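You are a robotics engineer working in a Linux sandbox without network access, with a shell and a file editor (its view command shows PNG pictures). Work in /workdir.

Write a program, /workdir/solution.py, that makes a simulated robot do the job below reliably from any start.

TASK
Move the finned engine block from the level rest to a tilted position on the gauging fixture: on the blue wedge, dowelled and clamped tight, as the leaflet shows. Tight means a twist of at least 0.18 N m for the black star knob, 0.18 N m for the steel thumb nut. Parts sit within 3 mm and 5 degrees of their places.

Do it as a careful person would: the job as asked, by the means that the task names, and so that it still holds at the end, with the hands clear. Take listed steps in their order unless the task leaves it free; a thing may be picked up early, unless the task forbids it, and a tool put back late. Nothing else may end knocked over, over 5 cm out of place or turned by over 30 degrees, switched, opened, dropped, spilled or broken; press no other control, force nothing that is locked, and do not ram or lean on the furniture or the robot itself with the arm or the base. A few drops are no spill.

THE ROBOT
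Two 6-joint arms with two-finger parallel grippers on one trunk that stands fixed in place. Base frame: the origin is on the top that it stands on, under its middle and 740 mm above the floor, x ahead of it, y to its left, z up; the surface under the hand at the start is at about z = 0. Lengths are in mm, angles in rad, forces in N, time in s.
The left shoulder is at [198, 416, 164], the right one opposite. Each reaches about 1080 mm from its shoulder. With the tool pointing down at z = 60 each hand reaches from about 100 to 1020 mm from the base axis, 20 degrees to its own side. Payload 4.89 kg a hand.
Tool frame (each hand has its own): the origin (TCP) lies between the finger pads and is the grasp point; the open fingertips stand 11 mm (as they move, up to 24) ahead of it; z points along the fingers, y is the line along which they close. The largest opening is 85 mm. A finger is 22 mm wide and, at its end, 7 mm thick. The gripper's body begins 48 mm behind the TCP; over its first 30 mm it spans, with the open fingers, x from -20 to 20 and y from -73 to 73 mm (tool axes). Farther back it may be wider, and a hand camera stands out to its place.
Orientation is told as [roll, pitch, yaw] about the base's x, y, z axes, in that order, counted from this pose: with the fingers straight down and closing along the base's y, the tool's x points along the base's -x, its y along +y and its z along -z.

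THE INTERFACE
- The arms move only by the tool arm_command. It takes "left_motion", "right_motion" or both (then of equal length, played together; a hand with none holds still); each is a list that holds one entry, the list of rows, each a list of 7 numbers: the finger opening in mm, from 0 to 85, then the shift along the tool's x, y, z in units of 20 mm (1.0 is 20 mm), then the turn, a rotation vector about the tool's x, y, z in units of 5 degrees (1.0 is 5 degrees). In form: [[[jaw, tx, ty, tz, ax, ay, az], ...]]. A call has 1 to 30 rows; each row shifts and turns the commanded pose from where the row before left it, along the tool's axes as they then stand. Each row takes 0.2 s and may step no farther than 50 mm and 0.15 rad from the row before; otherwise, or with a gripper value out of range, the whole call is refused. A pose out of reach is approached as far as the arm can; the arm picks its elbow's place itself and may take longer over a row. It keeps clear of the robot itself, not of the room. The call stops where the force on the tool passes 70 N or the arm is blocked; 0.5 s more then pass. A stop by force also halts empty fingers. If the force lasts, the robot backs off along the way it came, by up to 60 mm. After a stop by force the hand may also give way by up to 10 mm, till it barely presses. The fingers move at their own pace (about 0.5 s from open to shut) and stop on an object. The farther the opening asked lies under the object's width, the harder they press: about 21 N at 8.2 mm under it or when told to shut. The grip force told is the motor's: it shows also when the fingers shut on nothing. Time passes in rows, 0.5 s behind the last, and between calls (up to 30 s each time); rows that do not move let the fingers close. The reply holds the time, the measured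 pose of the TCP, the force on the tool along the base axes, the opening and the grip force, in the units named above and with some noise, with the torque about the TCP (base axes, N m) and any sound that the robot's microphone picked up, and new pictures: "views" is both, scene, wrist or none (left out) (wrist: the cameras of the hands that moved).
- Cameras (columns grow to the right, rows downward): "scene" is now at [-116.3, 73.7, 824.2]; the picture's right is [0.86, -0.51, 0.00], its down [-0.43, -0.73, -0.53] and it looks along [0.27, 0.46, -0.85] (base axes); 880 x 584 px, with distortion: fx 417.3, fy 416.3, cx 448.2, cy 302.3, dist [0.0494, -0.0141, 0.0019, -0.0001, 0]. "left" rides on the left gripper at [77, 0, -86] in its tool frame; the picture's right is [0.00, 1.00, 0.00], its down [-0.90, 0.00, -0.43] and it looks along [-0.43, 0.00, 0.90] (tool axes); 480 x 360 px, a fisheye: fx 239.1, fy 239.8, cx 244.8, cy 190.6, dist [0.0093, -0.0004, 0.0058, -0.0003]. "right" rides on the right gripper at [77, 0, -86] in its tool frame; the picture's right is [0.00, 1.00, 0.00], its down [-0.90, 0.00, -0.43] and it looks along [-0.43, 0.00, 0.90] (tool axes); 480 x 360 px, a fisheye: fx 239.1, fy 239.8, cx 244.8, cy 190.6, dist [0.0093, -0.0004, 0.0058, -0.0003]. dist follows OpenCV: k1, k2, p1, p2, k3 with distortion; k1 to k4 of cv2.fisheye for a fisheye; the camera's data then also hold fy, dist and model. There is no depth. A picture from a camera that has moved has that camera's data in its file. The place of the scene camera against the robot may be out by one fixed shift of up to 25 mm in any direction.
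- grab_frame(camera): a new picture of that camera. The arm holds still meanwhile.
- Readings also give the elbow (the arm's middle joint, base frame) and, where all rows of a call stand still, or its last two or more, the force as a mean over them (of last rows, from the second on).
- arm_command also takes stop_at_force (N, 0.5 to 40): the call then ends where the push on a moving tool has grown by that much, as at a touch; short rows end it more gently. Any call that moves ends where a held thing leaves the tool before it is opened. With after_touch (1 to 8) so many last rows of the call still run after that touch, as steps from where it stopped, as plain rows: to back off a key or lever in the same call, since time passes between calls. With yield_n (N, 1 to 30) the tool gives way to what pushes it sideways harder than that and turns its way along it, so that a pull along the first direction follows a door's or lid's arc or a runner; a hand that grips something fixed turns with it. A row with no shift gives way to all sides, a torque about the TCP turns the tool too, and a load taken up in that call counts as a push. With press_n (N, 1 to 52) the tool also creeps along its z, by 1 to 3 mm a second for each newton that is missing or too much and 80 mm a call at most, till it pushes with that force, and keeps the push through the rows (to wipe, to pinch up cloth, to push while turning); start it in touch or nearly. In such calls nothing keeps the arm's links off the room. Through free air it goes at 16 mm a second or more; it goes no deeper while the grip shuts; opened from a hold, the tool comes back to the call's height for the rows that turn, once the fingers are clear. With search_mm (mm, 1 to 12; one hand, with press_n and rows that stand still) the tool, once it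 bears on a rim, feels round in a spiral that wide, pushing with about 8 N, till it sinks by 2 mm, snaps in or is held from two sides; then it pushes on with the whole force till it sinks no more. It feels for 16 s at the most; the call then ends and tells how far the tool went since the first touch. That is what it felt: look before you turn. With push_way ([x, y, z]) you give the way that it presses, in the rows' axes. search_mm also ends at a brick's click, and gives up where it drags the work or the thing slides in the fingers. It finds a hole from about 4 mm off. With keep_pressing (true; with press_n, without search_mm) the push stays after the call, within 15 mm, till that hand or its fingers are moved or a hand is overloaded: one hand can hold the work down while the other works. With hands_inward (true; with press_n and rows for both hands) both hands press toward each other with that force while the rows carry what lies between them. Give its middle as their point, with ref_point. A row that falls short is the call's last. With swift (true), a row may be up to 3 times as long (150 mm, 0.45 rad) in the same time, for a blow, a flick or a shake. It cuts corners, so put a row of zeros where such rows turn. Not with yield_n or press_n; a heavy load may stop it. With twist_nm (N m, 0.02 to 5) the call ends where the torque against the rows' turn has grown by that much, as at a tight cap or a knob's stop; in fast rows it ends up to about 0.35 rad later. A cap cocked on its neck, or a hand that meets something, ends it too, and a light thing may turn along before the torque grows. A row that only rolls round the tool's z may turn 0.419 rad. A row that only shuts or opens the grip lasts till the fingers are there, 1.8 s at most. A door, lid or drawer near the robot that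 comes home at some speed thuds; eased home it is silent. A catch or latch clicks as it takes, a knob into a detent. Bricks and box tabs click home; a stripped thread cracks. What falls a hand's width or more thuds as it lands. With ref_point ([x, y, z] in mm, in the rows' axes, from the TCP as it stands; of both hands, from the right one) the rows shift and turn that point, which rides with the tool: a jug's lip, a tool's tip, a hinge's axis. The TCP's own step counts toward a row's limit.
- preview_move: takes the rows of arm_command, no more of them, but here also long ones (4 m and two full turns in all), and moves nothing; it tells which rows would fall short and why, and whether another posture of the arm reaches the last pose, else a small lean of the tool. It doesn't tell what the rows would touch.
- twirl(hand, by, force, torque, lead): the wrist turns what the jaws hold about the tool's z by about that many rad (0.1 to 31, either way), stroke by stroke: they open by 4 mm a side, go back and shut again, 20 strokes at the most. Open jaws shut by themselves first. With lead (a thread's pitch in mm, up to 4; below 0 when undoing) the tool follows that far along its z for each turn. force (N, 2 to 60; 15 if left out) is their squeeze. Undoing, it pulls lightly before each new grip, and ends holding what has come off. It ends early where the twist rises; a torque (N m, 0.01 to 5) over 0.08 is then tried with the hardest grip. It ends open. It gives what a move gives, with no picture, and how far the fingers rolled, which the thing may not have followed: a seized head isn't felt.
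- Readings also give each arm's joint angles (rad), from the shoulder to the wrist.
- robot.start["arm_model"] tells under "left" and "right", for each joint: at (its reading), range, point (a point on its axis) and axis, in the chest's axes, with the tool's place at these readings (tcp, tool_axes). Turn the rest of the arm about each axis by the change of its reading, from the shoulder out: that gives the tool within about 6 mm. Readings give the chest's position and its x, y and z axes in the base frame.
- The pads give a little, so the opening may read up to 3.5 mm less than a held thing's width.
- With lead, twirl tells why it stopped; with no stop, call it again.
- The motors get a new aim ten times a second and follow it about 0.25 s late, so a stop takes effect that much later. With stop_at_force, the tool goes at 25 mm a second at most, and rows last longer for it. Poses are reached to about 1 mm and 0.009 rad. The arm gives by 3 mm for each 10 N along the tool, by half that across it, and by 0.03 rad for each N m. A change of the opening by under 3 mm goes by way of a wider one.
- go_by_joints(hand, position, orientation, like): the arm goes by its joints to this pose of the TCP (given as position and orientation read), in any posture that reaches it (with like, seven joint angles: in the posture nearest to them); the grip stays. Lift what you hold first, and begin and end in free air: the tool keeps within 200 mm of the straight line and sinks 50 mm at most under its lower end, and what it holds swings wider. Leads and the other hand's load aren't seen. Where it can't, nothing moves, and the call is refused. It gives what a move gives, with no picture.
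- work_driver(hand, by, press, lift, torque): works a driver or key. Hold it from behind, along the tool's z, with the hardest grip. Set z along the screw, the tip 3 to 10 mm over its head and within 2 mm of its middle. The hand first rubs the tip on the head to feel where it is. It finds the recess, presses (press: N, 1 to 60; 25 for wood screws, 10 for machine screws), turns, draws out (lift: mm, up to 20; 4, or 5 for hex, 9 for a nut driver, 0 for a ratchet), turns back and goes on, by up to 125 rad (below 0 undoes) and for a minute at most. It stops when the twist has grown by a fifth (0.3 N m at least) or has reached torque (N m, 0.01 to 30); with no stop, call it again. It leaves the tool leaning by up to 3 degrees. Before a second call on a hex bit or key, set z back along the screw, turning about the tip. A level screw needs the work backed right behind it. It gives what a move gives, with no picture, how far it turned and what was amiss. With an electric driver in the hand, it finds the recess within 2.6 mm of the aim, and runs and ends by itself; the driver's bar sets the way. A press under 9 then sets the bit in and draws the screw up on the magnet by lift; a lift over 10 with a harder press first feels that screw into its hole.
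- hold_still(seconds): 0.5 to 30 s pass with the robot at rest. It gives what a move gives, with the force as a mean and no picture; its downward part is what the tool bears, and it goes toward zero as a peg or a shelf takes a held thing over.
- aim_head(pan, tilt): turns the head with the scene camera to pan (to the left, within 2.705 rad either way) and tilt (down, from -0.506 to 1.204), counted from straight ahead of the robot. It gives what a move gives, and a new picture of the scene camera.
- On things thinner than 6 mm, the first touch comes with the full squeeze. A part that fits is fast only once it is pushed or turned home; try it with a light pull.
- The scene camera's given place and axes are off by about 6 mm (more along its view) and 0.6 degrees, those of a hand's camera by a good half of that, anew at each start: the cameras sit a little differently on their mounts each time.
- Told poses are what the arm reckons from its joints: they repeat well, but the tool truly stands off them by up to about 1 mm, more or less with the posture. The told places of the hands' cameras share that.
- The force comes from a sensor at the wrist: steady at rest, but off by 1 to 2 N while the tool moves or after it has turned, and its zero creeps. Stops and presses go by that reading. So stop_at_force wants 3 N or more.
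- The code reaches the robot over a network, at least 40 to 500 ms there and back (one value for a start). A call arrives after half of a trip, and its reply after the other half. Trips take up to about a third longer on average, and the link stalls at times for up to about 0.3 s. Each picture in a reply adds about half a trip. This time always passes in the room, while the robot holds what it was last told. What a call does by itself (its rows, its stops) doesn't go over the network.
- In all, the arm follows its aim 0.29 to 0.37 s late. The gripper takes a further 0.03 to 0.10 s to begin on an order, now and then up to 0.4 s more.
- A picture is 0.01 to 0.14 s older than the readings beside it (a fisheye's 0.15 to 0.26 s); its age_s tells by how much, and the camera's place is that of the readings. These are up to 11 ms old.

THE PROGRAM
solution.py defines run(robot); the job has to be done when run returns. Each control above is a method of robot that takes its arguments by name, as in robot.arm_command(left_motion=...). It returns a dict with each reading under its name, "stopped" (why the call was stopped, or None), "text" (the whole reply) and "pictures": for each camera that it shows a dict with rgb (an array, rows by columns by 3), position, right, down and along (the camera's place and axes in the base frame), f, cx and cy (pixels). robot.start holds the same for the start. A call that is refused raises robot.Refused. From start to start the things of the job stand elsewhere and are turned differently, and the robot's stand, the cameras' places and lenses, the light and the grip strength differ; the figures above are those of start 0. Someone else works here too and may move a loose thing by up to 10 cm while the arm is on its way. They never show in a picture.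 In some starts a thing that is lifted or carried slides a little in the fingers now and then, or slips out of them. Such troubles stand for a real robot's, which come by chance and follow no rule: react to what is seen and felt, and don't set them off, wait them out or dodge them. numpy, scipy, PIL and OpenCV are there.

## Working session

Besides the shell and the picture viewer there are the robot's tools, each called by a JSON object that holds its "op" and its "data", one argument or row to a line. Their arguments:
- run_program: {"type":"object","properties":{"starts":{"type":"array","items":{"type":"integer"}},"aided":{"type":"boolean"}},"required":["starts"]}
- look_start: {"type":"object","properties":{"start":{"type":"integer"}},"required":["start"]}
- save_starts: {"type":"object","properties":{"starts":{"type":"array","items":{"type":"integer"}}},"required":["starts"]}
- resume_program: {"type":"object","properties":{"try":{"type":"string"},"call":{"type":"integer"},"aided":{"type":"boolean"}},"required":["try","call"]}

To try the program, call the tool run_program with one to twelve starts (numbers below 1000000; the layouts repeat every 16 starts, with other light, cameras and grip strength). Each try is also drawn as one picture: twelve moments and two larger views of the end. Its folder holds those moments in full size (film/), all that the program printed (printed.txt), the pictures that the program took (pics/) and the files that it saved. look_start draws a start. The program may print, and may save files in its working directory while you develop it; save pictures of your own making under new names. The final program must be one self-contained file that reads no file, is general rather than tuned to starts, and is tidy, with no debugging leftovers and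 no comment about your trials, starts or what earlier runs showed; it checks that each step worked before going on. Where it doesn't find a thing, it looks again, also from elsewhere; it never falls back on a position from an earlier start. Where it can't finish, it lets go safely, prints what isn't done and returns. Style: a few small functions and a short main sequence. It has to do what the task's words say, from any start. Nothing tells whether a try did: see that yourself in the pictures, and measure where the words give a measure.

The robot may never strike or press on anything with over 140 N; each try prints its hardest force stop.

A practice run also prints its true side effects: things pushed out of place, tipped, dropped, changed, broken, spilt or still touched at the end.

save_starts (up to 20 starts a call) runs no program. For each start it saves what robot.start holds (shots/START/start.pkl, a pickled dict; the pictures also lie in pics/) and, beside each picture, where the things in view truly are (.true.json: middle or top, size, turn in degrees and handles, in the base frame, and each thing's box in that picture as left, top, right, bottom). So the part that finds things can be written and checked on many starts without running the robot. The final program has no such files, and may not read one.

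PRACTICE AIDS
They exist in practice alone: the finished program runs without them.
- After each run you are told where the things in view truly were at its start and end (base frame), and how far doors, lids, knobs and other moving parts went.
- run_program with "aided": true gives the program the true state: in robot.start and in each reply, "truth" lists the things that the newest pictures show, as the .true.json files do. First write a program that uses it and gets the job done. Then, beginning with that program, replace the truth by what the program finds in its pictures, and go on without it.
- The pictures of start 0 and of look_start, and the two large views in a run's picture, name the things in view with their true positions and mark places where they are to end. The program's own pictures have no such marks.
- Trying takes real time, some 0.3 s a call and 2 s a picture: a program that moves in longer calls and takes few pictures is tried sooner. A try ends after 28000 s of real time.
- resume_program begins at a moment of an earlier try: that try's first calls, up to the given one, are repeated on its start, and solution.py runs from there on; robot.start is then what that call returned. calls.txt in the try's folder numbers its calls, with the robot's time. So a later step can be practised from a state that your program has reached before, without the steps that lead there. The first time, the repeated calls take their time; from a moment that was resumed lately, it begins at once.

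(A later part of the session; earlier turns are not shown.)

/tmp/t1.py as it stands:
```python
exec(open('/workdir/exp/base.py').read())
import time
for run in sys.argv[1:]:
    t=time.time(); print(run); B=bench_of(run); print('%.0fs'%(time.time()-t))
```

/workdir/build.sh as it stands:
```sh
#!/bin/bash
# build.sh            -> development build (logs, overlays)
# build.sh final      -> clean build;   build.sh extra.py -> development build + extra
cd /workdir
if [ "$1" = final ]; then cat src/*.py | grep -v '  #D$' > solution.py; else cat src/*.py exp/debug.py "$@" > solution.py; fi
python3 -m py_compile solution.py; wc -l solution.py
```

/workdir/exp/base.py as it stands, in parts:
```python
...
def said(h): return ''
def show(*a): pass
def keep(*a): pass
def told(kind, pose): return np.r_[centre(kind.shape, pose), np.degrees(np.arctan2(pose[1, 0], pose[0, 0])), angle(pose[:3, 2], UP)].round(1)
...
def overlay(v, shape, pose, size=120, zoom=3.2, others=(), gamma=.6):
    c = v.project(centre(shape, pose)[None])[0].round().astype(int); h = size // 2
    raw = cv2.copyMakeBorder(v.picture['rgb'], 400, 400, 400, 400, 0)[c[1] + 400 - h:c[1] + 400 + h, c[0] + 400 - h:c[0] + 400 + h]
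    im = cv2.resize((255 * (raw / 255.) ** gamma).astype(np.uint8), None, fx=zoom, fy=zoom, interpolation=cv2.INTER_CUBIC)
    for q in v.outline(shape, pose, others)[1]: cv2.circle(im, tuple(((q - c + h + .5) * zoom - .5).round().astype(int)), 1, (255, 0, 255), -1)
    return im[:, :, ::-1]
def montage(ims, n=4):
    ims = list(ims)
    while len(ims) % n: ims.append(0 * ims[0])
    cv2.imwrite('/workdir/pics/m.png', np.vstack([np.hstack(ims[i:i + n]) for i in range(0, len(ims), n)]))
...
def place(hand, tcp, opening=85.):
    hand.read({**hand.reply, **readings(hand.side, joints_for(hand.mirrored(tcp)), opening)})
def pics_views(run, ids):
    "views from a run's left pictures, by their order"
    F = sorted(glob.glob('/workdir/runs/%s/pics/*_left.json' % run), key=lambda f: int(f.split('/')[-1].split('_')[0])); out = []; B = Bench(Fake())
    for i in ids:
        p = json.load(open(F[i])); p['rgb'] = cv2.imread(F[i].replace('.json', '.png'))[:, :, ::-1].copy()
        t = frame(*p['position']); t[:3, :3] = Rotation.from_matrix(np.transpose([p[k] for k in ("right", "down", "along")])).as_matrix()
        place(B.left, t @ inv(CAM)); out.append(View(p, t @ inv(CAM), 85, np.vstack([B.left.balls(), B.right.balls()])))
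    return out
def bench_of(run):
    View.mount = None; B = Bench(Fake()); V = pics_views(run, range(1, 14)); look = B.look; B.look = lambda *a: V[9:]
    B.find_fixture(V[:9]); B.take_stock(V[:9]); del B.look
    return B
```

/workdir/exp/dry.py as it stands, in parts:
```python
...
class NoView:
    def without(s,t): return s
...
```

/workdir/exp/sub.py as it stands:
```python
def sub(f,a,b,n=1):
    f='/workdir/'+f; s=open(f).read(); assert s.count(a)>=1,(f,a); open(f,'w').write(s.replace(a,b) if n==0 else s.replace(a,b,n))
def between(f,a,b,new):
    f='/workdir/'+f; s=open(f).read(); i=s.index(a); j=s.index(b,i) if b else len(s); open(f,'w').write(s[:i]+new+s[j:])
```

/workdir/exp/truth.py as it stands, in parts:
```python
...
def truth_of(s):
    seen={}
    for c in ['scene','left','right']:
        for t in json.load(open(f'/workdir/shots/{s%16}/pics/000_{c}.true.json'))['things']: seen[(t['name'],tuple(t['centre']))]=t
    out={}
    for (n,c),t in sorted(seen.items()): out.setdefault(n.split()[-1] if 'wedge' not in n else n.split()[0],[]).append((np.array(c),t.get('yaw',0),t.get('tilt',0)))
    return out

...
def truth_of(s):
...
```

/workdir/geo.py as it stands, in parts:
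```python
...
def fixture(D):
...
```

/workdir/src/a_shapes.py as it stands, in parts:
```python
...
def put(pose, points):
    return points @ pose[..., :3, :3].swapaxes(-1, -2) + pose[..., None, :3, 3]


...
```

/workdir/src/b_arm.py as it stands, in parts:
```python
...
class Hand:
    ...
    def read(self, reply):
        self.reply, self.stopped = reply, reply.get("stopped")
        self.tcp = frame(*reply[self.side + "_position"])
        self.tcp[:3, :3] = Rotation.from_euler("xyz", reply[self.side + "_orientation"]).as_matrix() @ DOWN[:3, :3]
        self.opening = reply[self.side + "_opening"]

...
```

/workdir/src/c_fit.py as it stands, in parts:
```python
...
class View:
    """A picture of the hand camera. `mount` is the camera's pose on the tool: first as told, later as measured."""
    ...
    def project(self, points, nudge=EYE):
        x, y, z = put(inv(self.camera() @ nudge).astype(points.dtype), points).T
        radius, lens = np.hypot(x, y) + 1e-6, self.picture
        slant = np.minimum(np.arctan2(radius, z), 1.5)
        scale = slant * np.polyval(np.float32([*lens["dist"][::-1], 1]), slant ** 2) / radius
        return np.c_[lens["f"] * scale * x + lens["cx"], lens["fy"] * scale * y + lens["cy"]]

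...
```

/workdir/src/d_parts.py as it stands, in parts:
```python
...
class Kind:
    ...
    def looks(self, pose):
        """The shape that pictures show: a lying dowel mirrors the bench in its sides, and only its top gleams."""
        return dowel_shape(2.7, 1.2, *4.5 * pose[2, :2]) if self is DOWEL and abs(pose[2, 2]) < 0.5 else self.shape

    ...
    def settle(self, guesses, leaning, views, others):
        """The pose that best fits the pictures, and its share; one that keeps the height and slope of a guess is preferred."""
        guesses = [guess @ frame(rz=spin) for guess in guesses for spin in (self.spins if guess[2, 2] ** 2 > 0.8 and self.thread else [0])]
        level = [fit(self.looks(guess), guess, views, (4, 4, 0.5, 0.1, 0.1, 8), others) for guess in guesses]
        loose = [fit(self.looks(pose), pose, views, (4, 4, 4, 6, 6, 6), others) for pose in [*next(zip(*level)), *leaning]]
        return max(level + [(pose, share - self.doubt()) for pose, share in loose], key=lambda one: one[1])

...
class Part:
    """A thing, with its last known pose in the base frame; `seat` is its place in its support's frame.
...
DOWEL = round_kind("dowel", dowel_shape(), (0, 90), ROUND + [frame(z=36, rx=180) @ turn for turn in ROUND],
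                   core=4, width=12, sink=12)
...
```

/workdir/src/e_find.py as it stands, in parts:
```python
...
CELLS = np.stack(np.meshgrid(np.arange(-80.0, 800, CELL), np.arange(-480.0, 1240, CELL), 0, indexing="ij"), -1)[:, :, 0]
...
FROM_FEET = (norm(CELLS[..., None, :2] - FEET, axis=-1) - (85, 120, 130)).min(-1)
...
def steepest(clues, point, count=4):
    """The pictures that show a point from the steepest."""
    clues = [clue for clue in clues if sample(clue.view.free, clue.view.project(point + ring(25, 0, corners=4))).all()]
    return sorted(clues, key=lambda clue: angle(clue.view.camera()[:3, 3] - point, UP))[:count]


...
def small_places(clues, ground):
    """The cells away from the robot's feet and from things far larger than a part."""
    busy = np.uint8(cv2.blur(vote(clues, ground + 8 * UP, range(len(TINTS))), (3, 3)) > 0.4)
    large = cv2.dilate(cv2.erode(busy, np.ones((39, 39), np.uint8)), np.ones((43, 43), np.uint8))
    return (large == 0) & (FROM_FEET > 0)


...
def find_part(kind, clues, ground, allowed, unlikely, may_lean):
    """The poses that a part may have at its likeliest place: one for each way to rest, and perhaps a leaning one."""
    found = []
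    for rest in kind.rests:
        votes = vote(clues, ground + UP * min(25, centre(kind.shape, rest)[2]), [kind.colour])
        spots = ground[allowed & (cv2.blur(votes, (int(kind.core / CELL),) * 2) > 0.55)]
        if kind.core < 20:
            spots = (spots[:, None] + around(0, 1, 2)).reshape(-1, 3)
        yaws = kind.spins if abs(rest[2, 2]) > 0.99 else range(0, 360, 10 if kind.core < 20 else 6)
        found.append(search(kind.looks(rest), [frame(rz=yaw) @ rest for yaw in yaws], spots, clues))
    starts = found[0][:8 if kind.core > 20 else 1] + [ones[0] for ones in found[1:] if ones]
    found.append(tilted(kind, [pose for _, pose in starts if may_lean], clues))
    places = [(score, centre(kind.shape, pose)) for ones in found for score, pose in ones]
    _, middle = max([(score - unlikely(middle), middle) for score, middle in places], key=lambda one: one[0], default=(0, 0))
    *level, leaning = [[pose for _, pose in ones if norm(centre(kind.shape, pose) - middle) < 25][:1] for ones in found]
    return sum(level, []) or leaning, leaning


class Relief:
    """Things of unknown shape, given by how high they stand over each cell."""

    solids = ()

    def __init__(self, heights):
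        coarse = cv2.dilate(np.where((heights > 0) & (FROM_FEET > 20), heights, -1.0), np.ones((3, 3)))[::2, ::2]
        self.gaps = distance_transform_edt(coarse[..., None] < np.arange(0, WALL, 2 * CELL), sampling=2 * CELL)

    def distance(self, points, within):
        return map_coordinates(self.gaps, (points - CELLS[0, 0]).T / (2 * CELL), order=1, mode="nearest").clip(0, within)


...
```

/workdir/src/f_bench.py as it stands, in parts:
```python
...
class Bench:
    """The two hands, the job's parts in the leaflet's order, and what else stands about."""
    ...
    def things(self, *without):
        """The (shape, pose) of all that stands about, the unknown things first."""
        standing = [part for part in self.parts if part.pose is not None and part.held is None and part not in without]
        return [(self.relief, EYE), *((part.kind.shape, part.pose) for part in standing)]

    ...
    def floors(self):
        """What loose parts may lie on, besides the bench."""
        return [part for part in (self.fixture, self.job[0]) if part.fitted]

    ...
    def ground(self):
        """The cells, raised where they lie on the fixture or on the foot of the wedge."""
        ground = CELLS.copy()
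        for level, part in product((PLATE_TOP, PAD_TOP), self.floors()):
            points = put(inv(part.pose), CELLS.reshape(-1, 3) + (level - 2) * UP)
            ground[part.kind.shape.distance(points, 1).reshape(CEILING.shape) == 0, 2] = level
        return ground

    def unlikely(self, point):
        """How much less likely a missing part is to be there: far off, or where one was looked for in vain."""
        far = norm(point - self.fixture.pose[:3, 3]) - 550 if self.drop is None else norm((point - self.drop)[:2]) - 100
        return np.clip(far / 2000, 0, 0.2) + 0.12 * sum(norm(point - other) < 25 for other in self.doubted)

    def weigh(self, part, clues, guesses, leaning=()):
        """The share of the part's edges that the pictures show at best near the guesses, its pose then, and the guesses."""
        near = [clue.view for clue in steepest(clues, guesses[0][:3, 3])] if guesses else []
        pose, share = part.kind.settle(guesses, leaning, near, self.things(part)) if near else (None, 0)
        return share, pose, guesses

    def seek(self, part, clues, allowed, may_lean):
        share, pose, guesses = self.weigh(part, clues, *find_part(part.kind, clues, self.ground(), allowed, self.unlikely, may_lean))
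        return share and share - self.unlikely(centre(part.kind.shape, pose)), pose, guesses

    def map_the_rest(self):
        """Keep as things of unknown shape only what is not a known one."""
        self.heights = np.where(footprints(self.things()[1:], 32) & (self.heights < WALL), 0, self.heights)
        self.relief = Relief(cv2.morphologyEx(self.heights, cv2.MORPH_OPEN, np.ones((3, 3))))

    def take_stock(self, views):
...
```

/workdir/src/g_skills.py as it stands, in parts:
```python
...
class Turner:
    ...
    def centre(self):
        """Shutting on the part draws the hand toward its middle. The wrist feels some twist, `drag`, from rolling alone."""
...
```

```bash
cd /workdir; sed -i 's/^def show(\*a): pass/def show(*a, **k): pass/' exp/base.py; timeout 550 python3 /tmp/t1.py 038_start10 038_start3 036_start10 038_start6 2>&1 | tail -60; cat exp/truth.py; python3 -c "
exec(open('exp/truth.py').read())
for s in (10,3,6): print(s,{k:[(v[0].round(0).tolist(),v[2]) for v in vs] for k,vs in truth_of(s).items() if k in('dowel','nut','knob','disc','block')})"
```

```text
038_start10
fixture 0.79 [285.   558.91   0.21  -0.07  -0.02 -90.  ] mount [ 2.71  0.96  6.64 -0.13 -0.17  0.21] 13
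  found blue wedge 0.82 (0.00) 1 [259.9 201.9  68.7 -90.2   0. ]
  found red wedge 0.85 (0.00) 1 [364.7 202.   66.6 -90.1   0. ]
  found clamp disc 0.84 (0.00) 3 [430.  606.2   7.3   1.    0. ]
  found engine block 0.81 (0.00) 4 [272.1 932.7  39.1  92.2   0. ]
  found dowel holder 0.83 (0.00) 1 [330.1 838.9   8.   90.    0. ]
  found thumb nut 0.67 (0.00) 4 [102.7 654.9   8.8   0.4   0. ]
  found star knob 0.81 (0.00) 4 [185.7 785.7  13.1  77.5   0. ]
  found dowel 0.51 (0.00) 1 [-50.9 420.8   5.7  90.1  90. ]
  found dowel 0.44 (0.00) 1 [-54.1 473.4   5.7  33.   90. ]
41s
038_start3
fixture 0.66 [285.76 559.51   0.66  -0.11  -0.08 -90.02] mount [ 1.39  2.5  -0.    0.13  0.11 -0.21] 13
  found blue wedge 0.81 (0.00) 1 [260.5 203.5  69.1 -90.    0.1]
  found red wedge 0.80 (0.00) 1 [365.5 203.6  66.8 -90.    0. ]
  found clamp disc 0.78 (0.00) 3 [403.7 947.    7.5   0.3   0. ]
  found engine block 0.65 (0.00) 4 [281.1 691.3  63.2 142.5   0. ]
  found dowel holder 0.83 (0.00) 1 [331.1 838.4   7.7  90.2   0. ]
  found thumb nut 0.72 (0.00) 4 [188.3 868.2   9.   -1.2   0. ]
  found star knob 0.83 (0.00) 4 [ 84.5 718.8  13.   17.1   0. ]
  found dowel 0.48 (0.00) 1 [-50.2 418.4   5.7 108.9  90. ]
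  found dowel 0.37 (0.00) 1 [-53.7 461.6   5.7  85.2  90. ]
40s
036_start10
fixture 0.80 [285.03 558.75  -0.32  -0.01  -0.02 -89.95] mount [ 2.71  0.31  7.09 -0.21 -0.18  0.19] 13
  found blue wedge 0.84 (0.00) 1 [259.8 201.7  68.4 -90.1   0. ]
  found red wedge 0.88 (0.00) 1 [364.7 201.8  66.4 -90.1   0. ]
  found clamp disc 0.87 (0.00) 3 [429.8 606.1   7.1   1.5   0. ]
  found engine block 0.81 (0.00) 4 [271.9 932.5  38.6  92.3   0. ]
  found dowel holder 0.82 (0.00) 1 [330.2 838.8   7.7  90.    0. ]
  found thumb nut 0.62 (0.00) 4 [102.5 654.6   8.7   1.    0. ]
  found star knob 0.81 (0.00) 4 [185.5 785.4  12.6  20.3   0. ]
  found dowel 0.58 (0.00) 1 [-50.8 420.9   5.7  90.4  90. ]
  found dowel 0.30 (0.00) 1 [-52.9 473.1   5.7  65.6  90. ]
45s
038_start6
fixture 0.80 [235.8  559.39   0.12  -0.06   0.01 -90.07] mount [-1.99 -0.57 -5.01  0.12 -0.08  0.24] 13
  found blue wedge 0.84 (0.00) 1 [210.7 203.1  69.5 -89.9   0.1]
  found red wedge 0.89 (0.00) 1 [315.7 202.9  67.2 -90.    0. ]
  found clamp disc 0.90 (0.00) 3 [ 76.1 763.7   7.7   0.9   0. ]
  found engine block 0.77 (0.00) 3 [441.1 759.   28.   93.4  90. ]
  found dowel holder 0.87 (0.00) 1 [341.7 751.    8.  101.8   0. ]
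  found thumb nut 0.87 (0.00) 4 [504.1 823.4   8.9  -0.1   0. ]
  found star knob 0.85 (0.00) 4 [301.3 847.2  12.9  -1.    0. ]
  found dowel 0.85 (0.00) 2 [226.8 962.4  17.9   0.1   0. ]
  found dowel 0.00 (0.00) 0 None
37s
"truth of the 16 layouts as poses (offline only); needs src a"
import json
def truth_of(s):
    seen={}
    for c in ['scene','left','right']:
        for t in json.load(open(f'/workdir/shots/{s%16}/pics/000_{c}.true.json'))['things']: seen[(t['name'],tuple(t['centre']))]=t
    out={}
    for (n,c),t in sorted(seen.items()): out.setdefault(n.split()[-1] if 'wedge' not in n else n.split()[0],[]).append((np.array(c),t.get('yaw',0),t.get('tilt',0)))
    return out

import glob
_t=truth_of
def truth_of(s):
    T=_t(s)
    for f in glob.glob('/workdir/runs/03[013]_start%d/views.json'%(s%16+16))*(s%16!=8):
        seen={(t['name'],tuple(t['centre'])):t for v in json.load(open(f))[:9] for t in v['truth']}
        new={}
        for (n,c),t in sorted(seen.items()): new.setdefault(n.split()[-1] if 'wedge' not in n else n.split()[0],[]).append((np.array(c),t.get('yaw',0),t.get('tilt',0)))
        T.update(new)
    return TTraceback (most recent call last):
  File "<string>", line 3, in <module>
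    for s in (10,3,6): print(s,{k:[(v[0].round(0).tolist(),v[2]) for v in vs] for k,vs in truth_of(s).items() if k in('dowel','nut','knob','disc','block')})
                                                                                          ~~~~~~~~^^^
  File "<string>", line 14, in truth_of
  File "<string>", line 8, in truth_of
NameError: name 'np' is not defined. Did you mean: 'n'?
```

```bash
cd /workdir; cat > /tmp/t2.py <<'E'
exec(open('/workdir/exp/base.py').read())
View.mount=None
V=pics_views('038_start10',range(1,10))
ims=[]
for v in V:
    im=v.picture['rgb'][:,:,::-1].copy()
    im[v.free==0]=im[v.free==0]//2+np.uint8([60,0,0])
    for p in ([-50.9,420.8,5.7],[-54,473,5.7]):
        q=v.project(np.array([p]))[0]; cv2.circle(im,q.round().astype(int),8,(255,0,255),1)
    ims.append(im)
montage(ims,3)
E
python3 /tmp/t2.py
```

```text
(no output)
```

View /workdir/pics/m.png

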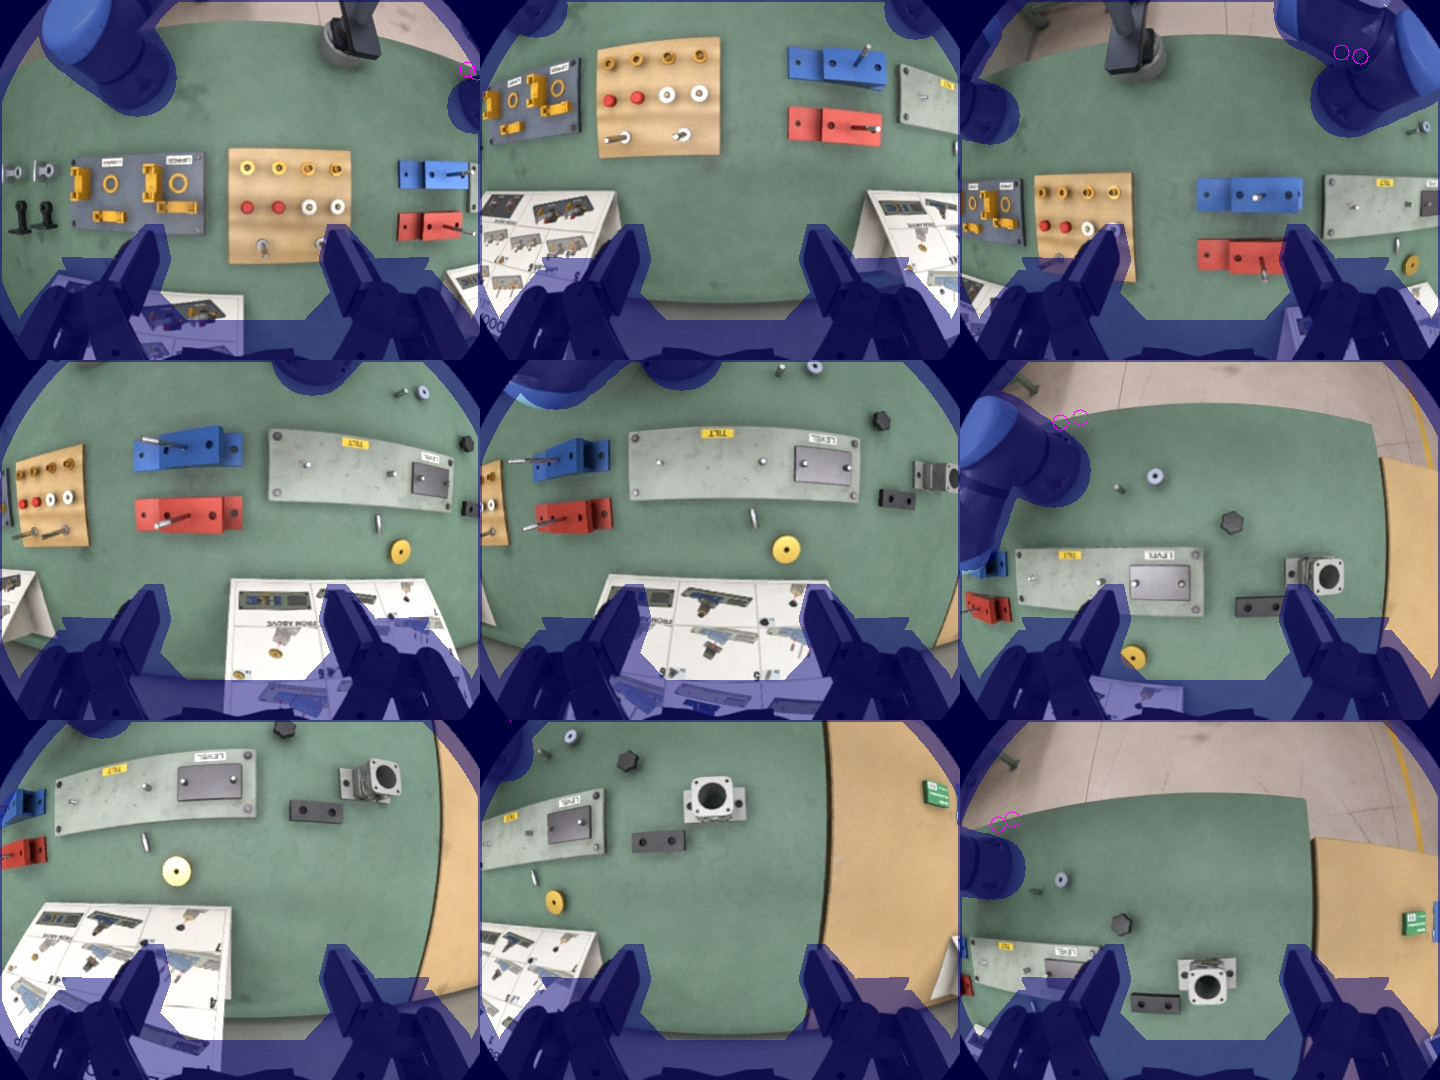

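```bash
cd /workdir; cat exp/sub.py; python3 - <<'E'
exec(open('/workdir/exp/sub.py').read())
sub('src/e_find.py','''    """The cells away from the robot's feet and from things far larger than a part."""''','''    """The cells away from the bench's near edge, the robot's feet and things far larger than a part."""''')
sub('src/e_find.py','return (large == 0) & (FROM_FEET > 0)','return (large == 0) & (FROM_FEET > 0) & (CELLS[..., 0] > -10)')
E
cat > /tmp/t1.py <<'E'
exec(open('/workdir/exp/base.py').read()); exec(open('/workdir/exp/truth.py').read())
import time
O=[]
def log(*a): O.append(' '.join(map(str,a)))
for run in sys.argv[1:]:
    O.clear(); t=time.time(); B=bench_of(run); T=truth_of(int(run.split('start')[1]))
    print(run,'%.0fs'%(time.time()-t), 'truth', [(d[0].round(0).tolist(),d[2]) for d in T['dowel']]); print('\n'.join(o for o in O if 'found dowel 0' in o))
E
(timeout 560 python3 /tmp/t1.py 038_start10 038_start3 036_start10 038_start6 036_start18 > /tmp/a.txt 2>&1 &  timeout 560 python3 /tmp/t1.py 038_start0 038_start1 038_start4 036_start3 036_start0 > /tmp/b.txt 2>&1; wait); cat /tmp/a.txt /tmp/b.txt
```

```text
def sub(f,a,b,n=1):
    f='/workdir/'+f; s=open(f).read(); assert s.count(a)>=1,(f,a); open(f,'w').write(s.replace(a,b) if n==0 else s.replace(a,b,n))
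def between(f,a,b,new):
    f='/workdir/'+f; s=open(f).read(); i=s.index(a); j=s.index(b,i) if b else len(s); open(f,'w').write(s[:i]+new+s[j:])
```

```bash
cd /workdir; cat /tmp/a.txt /tmp/b.txt; uptime; free -m; ps aux --sort=-%cpu | head -5 | cut -c1-200
```

```text
 12:32:49 up  7:57,  0 users,  load average: 3.65, 3.44, 2.07
               total        used        free      shared  buff/cache   available
Mem:            3984         355        3574          13         282        3629
Swap:              0           0           0
USER       PID %CPU %MEM    VSZ   RSS TTY      STAT START   TIME COMMAND
root         1  0.2  0.3  66424 14300 ?        S<Ll 04:35   1:12 /process_api --firecracker-init --addr 0.0.0.0:2024 --max-ws-buffer-size 32768 --block-local-connections --log-vsock-port 5002 --contro
root      7578  0.1  0.0      0     0 ?        I    11:53   0:04 [kdamond.0]
root       443  0.0  0.0   5544  1076 ?        Sl   04:35   0:01 line_io_tools/binary_backend --uid 1000 --gid 1000 --startup-timeout 60 --env {"AWS_CA_BUNDLE": "/etc/ssl/certs/ca-certificates.crt", "
```

```bash
cd /workdir; export OMP_NUM_THREADS=1 OPENBLAS_NUM_THREADS=1; (timeout 400 python3 -u /tmp/t1.py 038_start10 038_start3 036_start10 038_start6 036_start18 > /tmp/a.txt 2>&1 &  timeout 400 python3 -u /tmp/t1.py 038_start0 038_start1 038_start4 036_start3 036_start0 > /tmp/b.txt 2>&1; wait); cat /tmp/a.txt /tmp/b.txt
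```

```text
038_start10 37s truth [([123.0, 593.0, 18.0], 0), ([379.0, 550.0, 6.0], 90)]
  found dowel 0.89 (0.00) 2 [123.1 591.1  17.9  -0.6   0. ]
  found dowel 0.79 (0.00) 1 [378.4 549.    5.3  14.8  90. ]
038_start3 35s truth [([189.0, 632.0, 18.0], 0), ([222.0, 800.0, 18.0], 0)]
  found dowel 0.78 (0.00) 2 [222.8 798.1  18.    0.4   0. ]
  found dowel 0.00 (0.00) 0 None
036_start10 37s truth [([123.0, 593.0, 18.0], 0), ([379.0, 550.0, 6.0], 90)]
  found dowel 0.91 (0.00) 2 [122.9 590.9  17.9  -0.3   0. ]
  found dowel 0.74 (0.00) 1 [378.2 548.5   5.3  71.3  90. ]
038_start6 37s truth [([226.0, 963.0, 18.0], 0), ([389.0, 600.0, 18.0], 0)]
  found dowel 0.85 (0.00) 2 [226.8 962.4  17.9   0.1   0. ]
  found dowel 0.86 (0.00) 2 [389.1 599.2  18.    0.2   0. ]
036_start18 34s truth [([163.0, 714.0, 18.0], 0), ([195.0, 674.0, 18.0], 0)]
  found dowel 0.85 (0.00) 2 [164.  712.9  18.    0.1   0. ]
  found dowel 0.00 (0.00) 0 None
038_start0 35s truth [([359.0, 919.0, 18.0], 0), ([388.0, 710.0, 18.0], 0)]
  found dowel 0.86 (0.00) 2 [388.6 708.5  18.   -0.6   0. ]
  found dowel 0.79 (0.00) 2 [360.1 917.   17.9   0.7   0. ]
038_start1 39s truth [([451.0, 708.0, 18.0], 0), ([496.0, 904.0, 18.0], 0)]
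  found dowel 0.82 (0.00) 2 [452.7 709.   18.   -0.8   0. ]
  found dowel 0.87 (0.00) 2 [497.6 904.5  18.   -0.5   0. ]
038_start4 35s truth [([96.0, 815.0, 18.0], 0), ([167.0, 551.0, 18.0], 0)]
  found dowel 0.90 (0.00) 2 [ 97.1 815.3  18.   -0.3   0. ]
  found dowel 0.00 (0.00) 0 None
036_start3 35s truth [([189.0, 632.0, 18.0], 0), ([222.0, 800.0, 18.0], 0)]
  found dowel 0.83 (0.00) 2 [222.9 799.1  18.    0.2   0. ]
  found dowel 0.76 (0.00) 2 [189.4 630.7  18.   -0.4   0. ]
036_start0 35s truth [([359.0, 919.0, 18.0], 0), ([388.0, 710.0, 18.0], 0)]
  found dowel 0.79 (0.00) 2 [388.5 708.6  18.1  -0.5   0. ]
  found dowel 0.00 (0.00) 0 None
```

```bash
cd /workdir; export OMP_NUM_THREADS=1 OPENBLAS_NUM_THREADS=1; cat > /tmp/t3.py <<'E'
exec(open('/workdir/exp/base.py').read()); exec(open('/workdir/exp/truth.py').read())
import time
def log(*a): pass
_search=search
def search(shape,att,spots,clues):
    f=_search(shape,att,spots,clues)
    if len(shape.corners)==3 and np.ptp(np.vstack(shape.corners)[:,2])==36:
        seen=[]
        for s,p in f:
            c=centre(DOWEL.shape,p)
            if all(norm(c-o)>25 for o in seen):
                seen.append(c); sh=B0[0].weigh(Part(DOWEL),clues,[p])[0]; print('   ','lying' if abs(p[2,2])<.5 else 'stand','%.2f share %.2f'%(s,sh),c.round(0),len(steepest(clues,c)))
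                if len(seen)>3: break
        print()
    return f
B0=[None]
_init=Bench.__init__
def init(s,r): _init(s,r); B0[0]=s
Bench.__init__=init
for run in sys.argv[1:]:
    T=truth_of(int(run.split('start')[1])); print(run, 'truth', [(d[0].round(0).tolist(),d[2]) for d in T['dowel']]); B=bench_of(run); 
E
(timeout 400 python3 -u /tmp/t3.py 038_start10 038_start3 > /tmp/a.txt 2>&1 &  timeout 400 python3 -u /tmp/t3.py 038_start4 036_start0 > /tmp/b.txt 2>&1; wait); cat /tmp/a.txt /tmp/b.txt
```

```text
038_start10 truth [([123.0, 593.0, 18.0], 0), ([379.0, 550.0, 6.0], 90)]
    stand 0.44 share 0.89 [123. 591.  18.] 4
    stand 0.22 share 0.36 [351. 409.  18.] 4
    stand 0.13 share 0.26 [ 111. -269.   18.] 1
    stand 0.12 share 0.39 [351. 621.  18.] 4

    lying 0.44 share 0.79 [381. 549.   6.] 4
    lying 0.35 share 0.00 [143. 437.   6.] 0
    lying 0.34 share 0.00 [127. 471.   6.] 0
    lying 0.30 share 0.00 [143. 405.   6.] 0

    stand 0.22 share 0.36 [351. 409.  18.] 4
    stand 0.13 share 0.26 [ 111. -269.   18.] 1
    stand 0.12 share 0.39 [351. 621.  18.] 4
    stand 0.10 share 0.34 [123. 661.  18.] 4

    lying 0.44 share 0.79 [381. 549.   6.] 4
    lying 0.35 share 0.00 [143. 437.   6.] 0
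    lying 0.34 share 0.00 [127. 471.   6.] 0
    lying 0.30 share 0.00 [143. 405.   6.] 0

038_start3 truth [([189.0, 632.0, 18.0], 0), ([222.0, 800.0, 18.0], 0)]
    stand 0.44 share 0.78 [223. 799.  18.] 4
    stand 0.37 share 0.77 [191. 631.  18.] 4
    stand 0.16 share 0.27 [ 111. -269.   18.] 1
    stand 0.14 share 0.31 [351. 397.  18.] 4

    lying 0.41 share 0.00 [133. 467.   6.] 0
    lying 0.32 share 0.00 [147. 423.   6.] 0
    lying 0.29 share 0.27 [63. 39.  6.] 2
    lying 0.25 share 0.32 [261. 339.  22.] 4

    stand 0.37 share 0.77 [191. 631.  18.] 4
    stand 0.16 share 0.27 [ 111. -269.   18.] 1
    stand 0.14 share 0.31 [351. 397.  18.] 4
    stand 0.10 share 0.31 [353. 593.  18.] 4

    lying 0.41 share 0.00 [133. 467.   6.] 0
    lying 0.32 share 0.00 [147. 423.   6.] 0
    lying 0.29 share 0.27 [63. 39.  6.] 2
    lying 0.25 share 0.32 [261. 339.  22.] 4

038_start4 truth [([96.0, 815.0, 18.0], 0), ([167.0, 551.0, 18.0], 0)]
    stand 0.46 share 0.90 [ 97. 815.  18.] 3
    stand 0.33 share 0.93 [169. 551.  18.] 4
    stand 0.16 share 0.26 [ 113. -269.   18.] 1
    stand 0.15 share 0.26 [351. 393.  18.] 4

    lying 0.39 share 0.00 [135. 463.   6.] 0
    lying 0.33 share 0.00 [129. 369.   6.] 0
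    lying 0.32 share 0.00 [143. 399.   6.] 0
    lying 0.31 share 0.31 [63. 39.  6.] 2

    stand 0.33 share 0.93 [169. 551.  18.] 4
    stand 0.16 share 0.26 [ 113. -269.   18.] 1
    stand 0.15 share 0.26 [351. 393.  18.] 4
    stand 0.14 share 0.34 [351. 641.  18.] 4

    lying 0.39 share 0.00 [135. 463.   6.] 0
    lying 0.33 share 0.00 [129. 369.   6.] 0
    lying 0.32 share 0.00 [143. 399.   6.] 0
    lying 0.31 share 0.31 [63. 39.  6.] 2

036_start0 truth [([359.0, 919.0, 18.0], 0), ([388.0, 710.0, 18.0], 0)]
    stand 0.52 share 0.79 [389. 709.  18.] 4
    stand 0.39 share 0.85 [361. 917.  18.] 4
    stand 0.16 share 0.31 [353. 415.  18.] 4
    stand 0.13 share 0.38 [353. 587.  18.] 4

    lying 0.44 share 0.00 [143. 445.   6.] 0
    lying 0.37 share 0.00 [143. 405.   6.] 0
    lying 0.36 share 0.00 [123. 365.   6.] 0
    lying 0.28 share 0.46 [281. 337.   6.] 4

    stand 0.39 share 0.85 [361. 917.  18.] 4
    stand 0.16 share 0.31 [353. 415.  18.] 4
    stand 0.13 share 0.38 [353. 587.  18.] 4
    stand 0.12 share 0.19 [ 111. -269.   18.] 1

    lying 0.44 share 0.00 [143. 445.   6.] 0
    lying 0.37 share 0.00 [143. 405.   6.] 0
    lying 0.36 share 0.00 [123. 365.   6.] 0
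    lying 0.28 share 0.46 [281. 337.   6.] 4
```

```bash
cd /workdir; export OMP_NUM_THREADS=1 OPENBLAS_NUM_THREADS=1; python3 - <<'E'
exec(open('/workdir/exp/sub.py').read())
sub('src/e_find.py','(FROM_FEET > 0) & (CELLS','(FROM_FEET > 15) & (CELLS')
sub('src/e_find.py','''    """The poses that a part may have at its likeliest place: one for each way to rest, and perhaps a leaning one."""
    found = []''','''    """For each likely place of a part, its poses there: one for each way to rest, and perhaps a leaning one."""
    found, middles = [], []''')
between('src/e_find.py','    places = [(score, centre','\n\nclass Relief','''    for places in ([(score, centre(kind.shape, pose)) for score, pose in ones] for ones in found if ones):
        _, middle = max(places, key=lambda place: place[0] - unlikely(place[1]))
        if all(norm(middle - other) > 25 for other in middles):
            middles.append(middle)
            *level, leaning = [[pose for _, pose in ones if norm(centre(kind.shape, pose) - middle) < 25][:1] for ones in found]
            yield sum(level, []) or leaning, leaning
''')
between('src/f_bench.py','    def seek(','    def map_the_rest','''    def seek(self, part, clues, allowed, may_lean):
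        """Search the allowed cells for a part; tells of the best place what `weigh` does."""
        places = find_part(part.kind, clues, self.ground(), allowed, self.unlikely, may_lean)
        found = [self.weigh(part, clues, *guesses) for guesses in places]
        found = [(share - self.unlikely(centre(part.kind.shape, pose)), pose, guesses) for share, pose, guesses in found if share]
        log("   sought", part.kind.name, ["%.2f (%d,%d)" % (one[0], *one[1][:2, 3]) for one in found])  #D
        return max(found, key=lambda one: one[0], default=(0, None, []))

''')
E
cat > /tmp/t1.py <<'E'
exec(open('/workdir/exp/base.py').read()); exec(open('/workdir/exp/truth.py').read())
import time
O=[]
def log(*a): O.append(' '.join(map(str,a)))
for run in sys.argv[1:]:
    O.clear(); t=time.time(); B=bench_of(run); T=truth_of(int(run.split('start')[1]))
    err=[]
    for p in B.job[1:]:
        c=centre(p.kind.shape,p.pose) if p.pose is not None else np.zeros(3)
        err.append(min(norm(c-t[0]) for t in T[p.kind.name.split()[-1]]))
    print(run,'%.0fs'%(time.time()-t), np.array(err).round(0)); print('\n'.join(o.replace("'",'') for o in O if 'sought' in o and 'wedge' not in o and 'holder' not in o))
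E
(timeout 500 python3 -u /tmp/t1.py 038_start10 038_start3 036_start10 038_start6 036_start18 > /tmp/a.txt 2>&1 &  timeout 500 python3 -u /tmp/t1.py 038_start0 038_start1 038_start4 036_start3 036_start0 > /tmp/b.txt 2>&1; wait); cat /tmp/a.txt /tmp/b.txt
```

```text
038_start10 33s [1. 2. 2. 1. 2. 1.]
   sought clamp disc [0.84 (429,606)]
   sought engine block [0.81 (272,932), 0.37 (271,959)]
   sought thumb nut [0.67 (102,654)]
   sought star knob [0.81 (185,785)]
   sought dowel [0.89 (123,591), 0.79 (360,544)]
   sought dowel [0.30 (346,392), 0.79 (360,544)]
038_start3 34s [2. 2. 2. 1. 2. 1.]
   sought clamp disc [0.78 (403,946)]
   sought engine block [0.65 (281,691), 0.23 (328,834), 0.15 (104,701)]
   sought thumb nut [0.72 (188,868)]
   sought star knob [0.83 (84,718)]
   sought dowel [0.78 (222,798), 0.32 (243,337)]
   sought dowel [0.77 (189,630), 0.32 (243,337)]
036_start10 35s [2. 2. 4. 2. 2. 2.]
   sought clamp disc [0.87 (429,606)]
   sought engine block [0.81 (271,932), 0.30 (272,921)]
   sought thumb nut [0.63 (102,654)]
   sought star knob [0.81 (185,785)]
   sought dowel [0.91 (122,590), 0.74 (360,544)]
   sought dowel [0.44 (345,380), 0.74 (360,544)]
038_start6 38s [2. 1. 1. 1. 2. 1.]
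   sought clamp disc [0.90 (76,763)]
   sought engine block [0.51 (427,758), 0.77 (402,756), 0.71 (402,756)]
   sought thumb nut [0.87 (504,823), 0.36 (289,628)]
   sought star knob [0.85 (301,847)]
   sought dowel [0.85 (226,962), 0.78 (292,591)]
   sought dowel [0.86 (389,599), 0.78 (292,591)]
036_start18 33s [1. 1. 2. 2. 1. 2.]
   sought clamp disc [0.89 (205,790)]
   sought engine block [0.80 (384,656)]
   sought thumb nut [0.80 (193,892)]
   sought star knob [0.83 (504,747)]
   sought dowel [0.85 (163,712), 0.38 (331,335)]
   sought dowel [0.86 (195,672), 0.38 (331,335)]
038_start0 32s [4. 2. 2. 3. 2. 2.]
   sought clamp disc [0.79 (176,856)]
   sought engine block [0.55 (194,633), 0.54 (194,633)]
   sought thumb nut [0.67 (434,896)]
   sought star knob [0.81 (410,651)]
   sought dowel [0.86 (388,708), 0.38 (219,689)]
   sought dowel [0.79 (360,917), 0.38 (219,689)]
038_start1 36s [1. 2. 2. 2. 2. 1.]
   sought clamp disc [0.84 (422,641)]
   sought engine block [0.67 (257,795)]
   sought thumb nut [0.71 (257,890)]
   sought star knob [0.81 (156,908)]
   sought dowel [0.82 (452,709), 0.46 (278,342)]
   sought dowel [0.87 (497,904), 0.46 (278,342)]
038_start4 34s [1. 2. 1. 1. 2. 1.]
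   sought clamp disc [0.92 (158,777)]
   sought engine block [0.85 (262,454), 0.39 (256,480)]
   sought thumb nut [0.79 (499,737)]
   sought star knob [0.88 (170,624)]
   sought dowel [0.93 (168,551)]
   sought dowel [0.90 (97,815)]
036_start3 35s [2. 1. 1. 1. 1. 1.]
   sought clamp disc [0.69 (403,947)]
   sought engine block [0.63 (280,691), 0.23 (328,832), 0.23 (328,832)]
   sought thumb nut [0.74 (188,868)]
   sought star knob [0.84 (84,718)]
   sought dowel [0.83 (222,799)]
   sought dowel [0.76 (189,630)]
036_start0 34s [4. 1. 3. 2. 2. 2.]
   sought clamp disc [0.74 (177,856)]
   sought engine block [0.58 (195,632), 0.56 (194,632)]
   sought thumb nut [0.69 (434,895)]
   sought star knob [0.80 (411,651)]
   sought dowel [0.79 (388,708), 0.34 (334,334)]
   sought dowel [0.85 (360,916), 0.34 (334,334)]
```

```bash
cd /workdir; export OMP_NUM_THREADS=1 OPENBLAS_NUM_THREADS=1; cat > /tmp/t4.py <<'E'
exec(open('/workdir/exp/base.py').read())
def log(*a): pass
ims=[]
_w=Bench.weigh
def weigh(s,part,clues,guesses,leaning=()):
    r=_w(s,part,clues,guesses,leaning)
    if part.kind is DOWEL and r[0]>.4 and abs(r[1][2,2])<.5 and len(ims)<12:
        near=[c.view for c in steepest(clues,guesses[0][:3,3])]
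        th=s.things(part)
        r2=DOWEL.settle(guesses,leaning,[v.without(th[1:]) for v in near],th)
        print(r[0],r2[1],told(DOWEL,r[1]))
        ims.extend(overlay(v,DOWEL.looks(r[1]),r[1],size=60,zoom=5) for v in near)
    return r
Bench.weigh=weigh
for run in sys.argv[1:]:
    n=len(ims); B=bench_of(run); del ims[n+4:]
montage(ims,4)
E
python3 /tmp/t4.py 038_start6 038_start10 038_start1
```

```text
0.7787834111427561 0.7787834111427561 [292.4 573.    5.7  88.7  90. ]
0.7787834111427561 0.7787834111427561 [292.4 573.    5.7  88.7  90. ]
0.7862231107787622 0.7862231107787622 [377.9 548.9   5.3  15.2  90. ]
0.7862231107787622 0.7862231107787622 [377.9 548.9   5.3  15.2  90. ]
0.4607593395472472 0.4607593395472472 [260.9 344.4   5.7 -14.1  90. ]
```

View /workdir/pics/m.png

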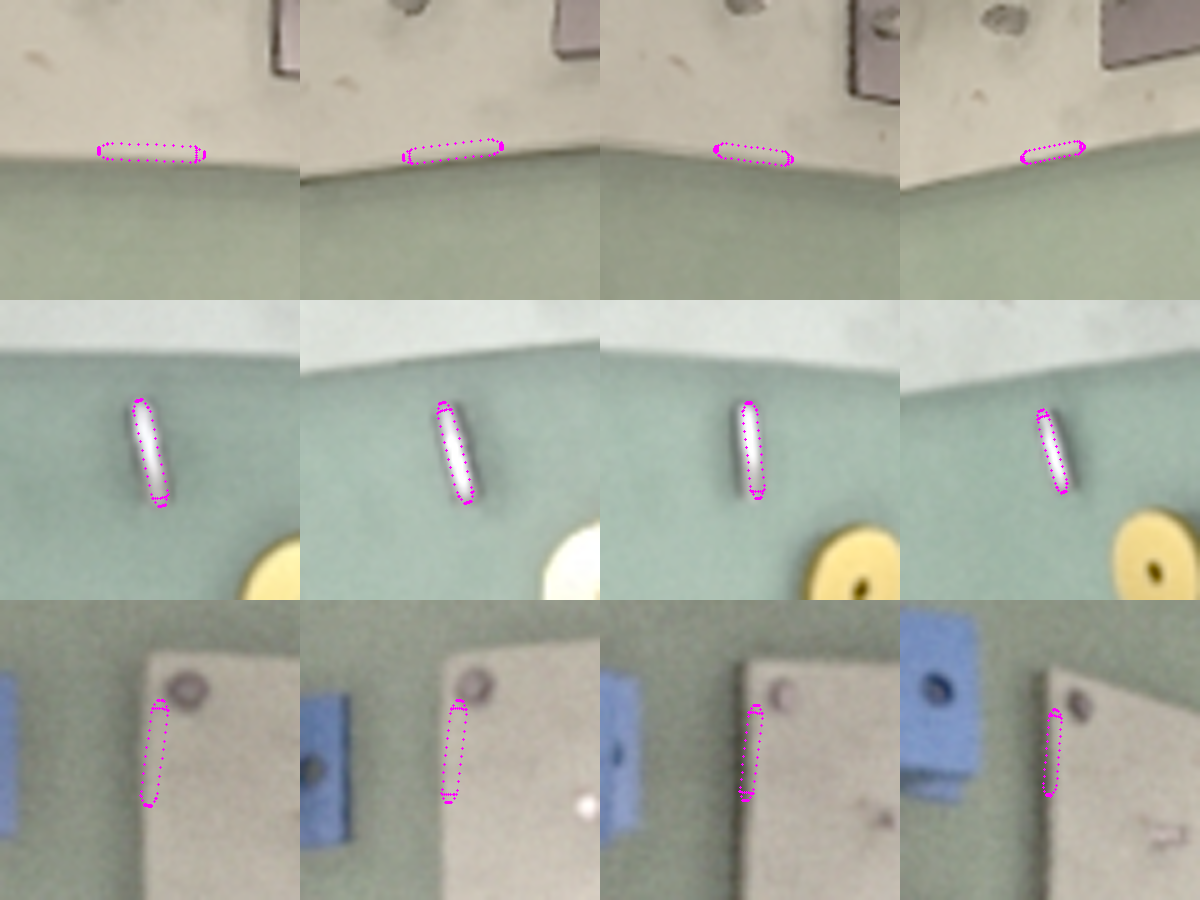

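```bash
cd /workdir; export OMP_NUM_THREADS=1 OPENBLAS_NUM_THREADS=1; python3 - <<'E'
exec(open('/workdir/exp/sub.py').read())
sub('src/e_find.py','''    """For each likely place of a part, its poses there: one for each way to rest, and perhaps a leaning one."""
    found, middles = [], []''','''    """For the few likeliest places of a part, its poses there: one for each way to rest, and perhaps a leaning one."""
    found = []''')
between('src/e_find.py','    for places in ([(score','\n\nclass Relief','''    middles = np.array([centre(kind.shape, pose) for ones in found for _, pose in ones]).reshape(-1, 3)
    scores = np.array([score for ones in found for score, _ in ones]) - unlikely(middles)
    least = scores.max(initial=-np.inf) - 0.18
    for _ in range(4):
        if (scores > least).any():
            middle = middles[scores.argmax()]
            scores[norm(middles - middle, axis=1) < 25] = -np.inf
            *level, leaning = [[pose for _, pose in ones if norm(centre(kind.shape, pose) - middle) < 25][:1] for ones in found]
            yield sum(level, []) or leaning, leaning
''')
between('src/f_bench.py','    def unlikely(','    def weigh','''    def unlikely(self, points):
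        """How unlikely a missing part's middle is at each point: far off, inside a floor, or where one was sought in vain."""
        far = norm(points - self.fixture.pose[:3, 3], axis=1) - 550 if self.drop is None else norm((points - self.drop)[:, :2], axis=1) - 100
        buried = sum(floor.kind.shape.distance(put(inv(floor.pose), points), 9) < 3.5 for floor in self.floors())
        return np.clip(far / 2000, 0, 0.2) + 0.5 * buried + 0.12 * sum(norm(points - other, axis=1) < 25 for other in self.doubted)

''')
sub('src/f_bench.py','share - self.unlikely(centre(part.kind.shape, pose)), pose','share - self.unlikely(centre(part.kind.shape, pose)[None])[0], pose')
E
(timeout 500 python3 -u /tmp/t1.py 038_start10 038_start3 036_start10 038_start6 036_start18 > /tmp/a.txt 2>&1 &  timeout 500 python3 -u /tmp/t1.py 038_start0 038_start1 038_start4 036_start3 036_start0 > /tmp/b.txt 2>&1; wait); cat /tmp/a.txt /tmp/b.txt | grep -v '\[0.[0-9]* ([0-9,]*)\]$'
```

```text
038_start10 32s [1. 2. 2. 1. 2. 1.]
   sought dowel [0.89 (123,591), 0.79 (360,544), 0.63 (241,1119)]
   sought dowel [0.79 (360,544), 0.63 (241,1119), 0.24 (271,341)]
038_start3 34s [2. 2. 2. 1. 2. 1.]
   sought engine block [0.65 (281,691), 0.15 (104,701), 0.23 (328,834), 0.59 (280,689)]
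   sought dowel [0.78 (222,798), 0.77 (189,630)]
   sought dowel [0.77 (189,630), 0.32 (243,337), 0.49 (389,925), 0.36 (108,731)]
036_start10 34s [2. 2. 4. 2. 2. 2.]
   sought dowel [0.91 (122,590), 0.74 (360,544)]
038_start6 37s [2. 1. 1. 1. 2. 1.]
   sought engine block [0.77 (402,756), 0.76 (402,756), 0.50 (481,739)]
   sought thumb nut [0.87 (504,823), 0.52 (301,847)]
   sought dowel [0.85 (226,962), 0.86 (389,599), 0.31 (301,659)]
   sought dowel [0.85 (226,962), 0.31 (301,659)]
036_start18 33s [1. 1. 2. 2. 1. 2.]
   sought dowel [0.86 (195,672), 0.30 (244,336)]
038_start0 31s [4. 2. 2. 3. 2. 2.]
   sought dowel [0.86 (388,708), 0.79 (360,917)]
038_start1 36s [1. 2. 2. 2. 2. 1.]
   sought engine block [0.67 (257,795), 0.43 (250,802)]
   sought dowel [0.82 (452,709), 0.87 (497,904)]
038_start4 32s [1. 2. 1. 1. 2. 1.]
   sought dowel [0.93 (168,551), 0.90 (97,815)]
036_start3 33s [2. 1. 1. 1. 1. 1.]
   sought engine block [0.63 (280,691), 0.23 (328,832), 0.38 (275,682), 0.15 (105,701)]
   sought dowel [0.83 (222,799), 0.76 (189,630)]
036_start0 32s [4. 3. 1. 2. 2. 2.]
   sought dowel [0.79 (388,708), 0.85 (360,916)]
```

```bash
cd /workdir; ./build.sh
```

```text
1645 solution.py
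```

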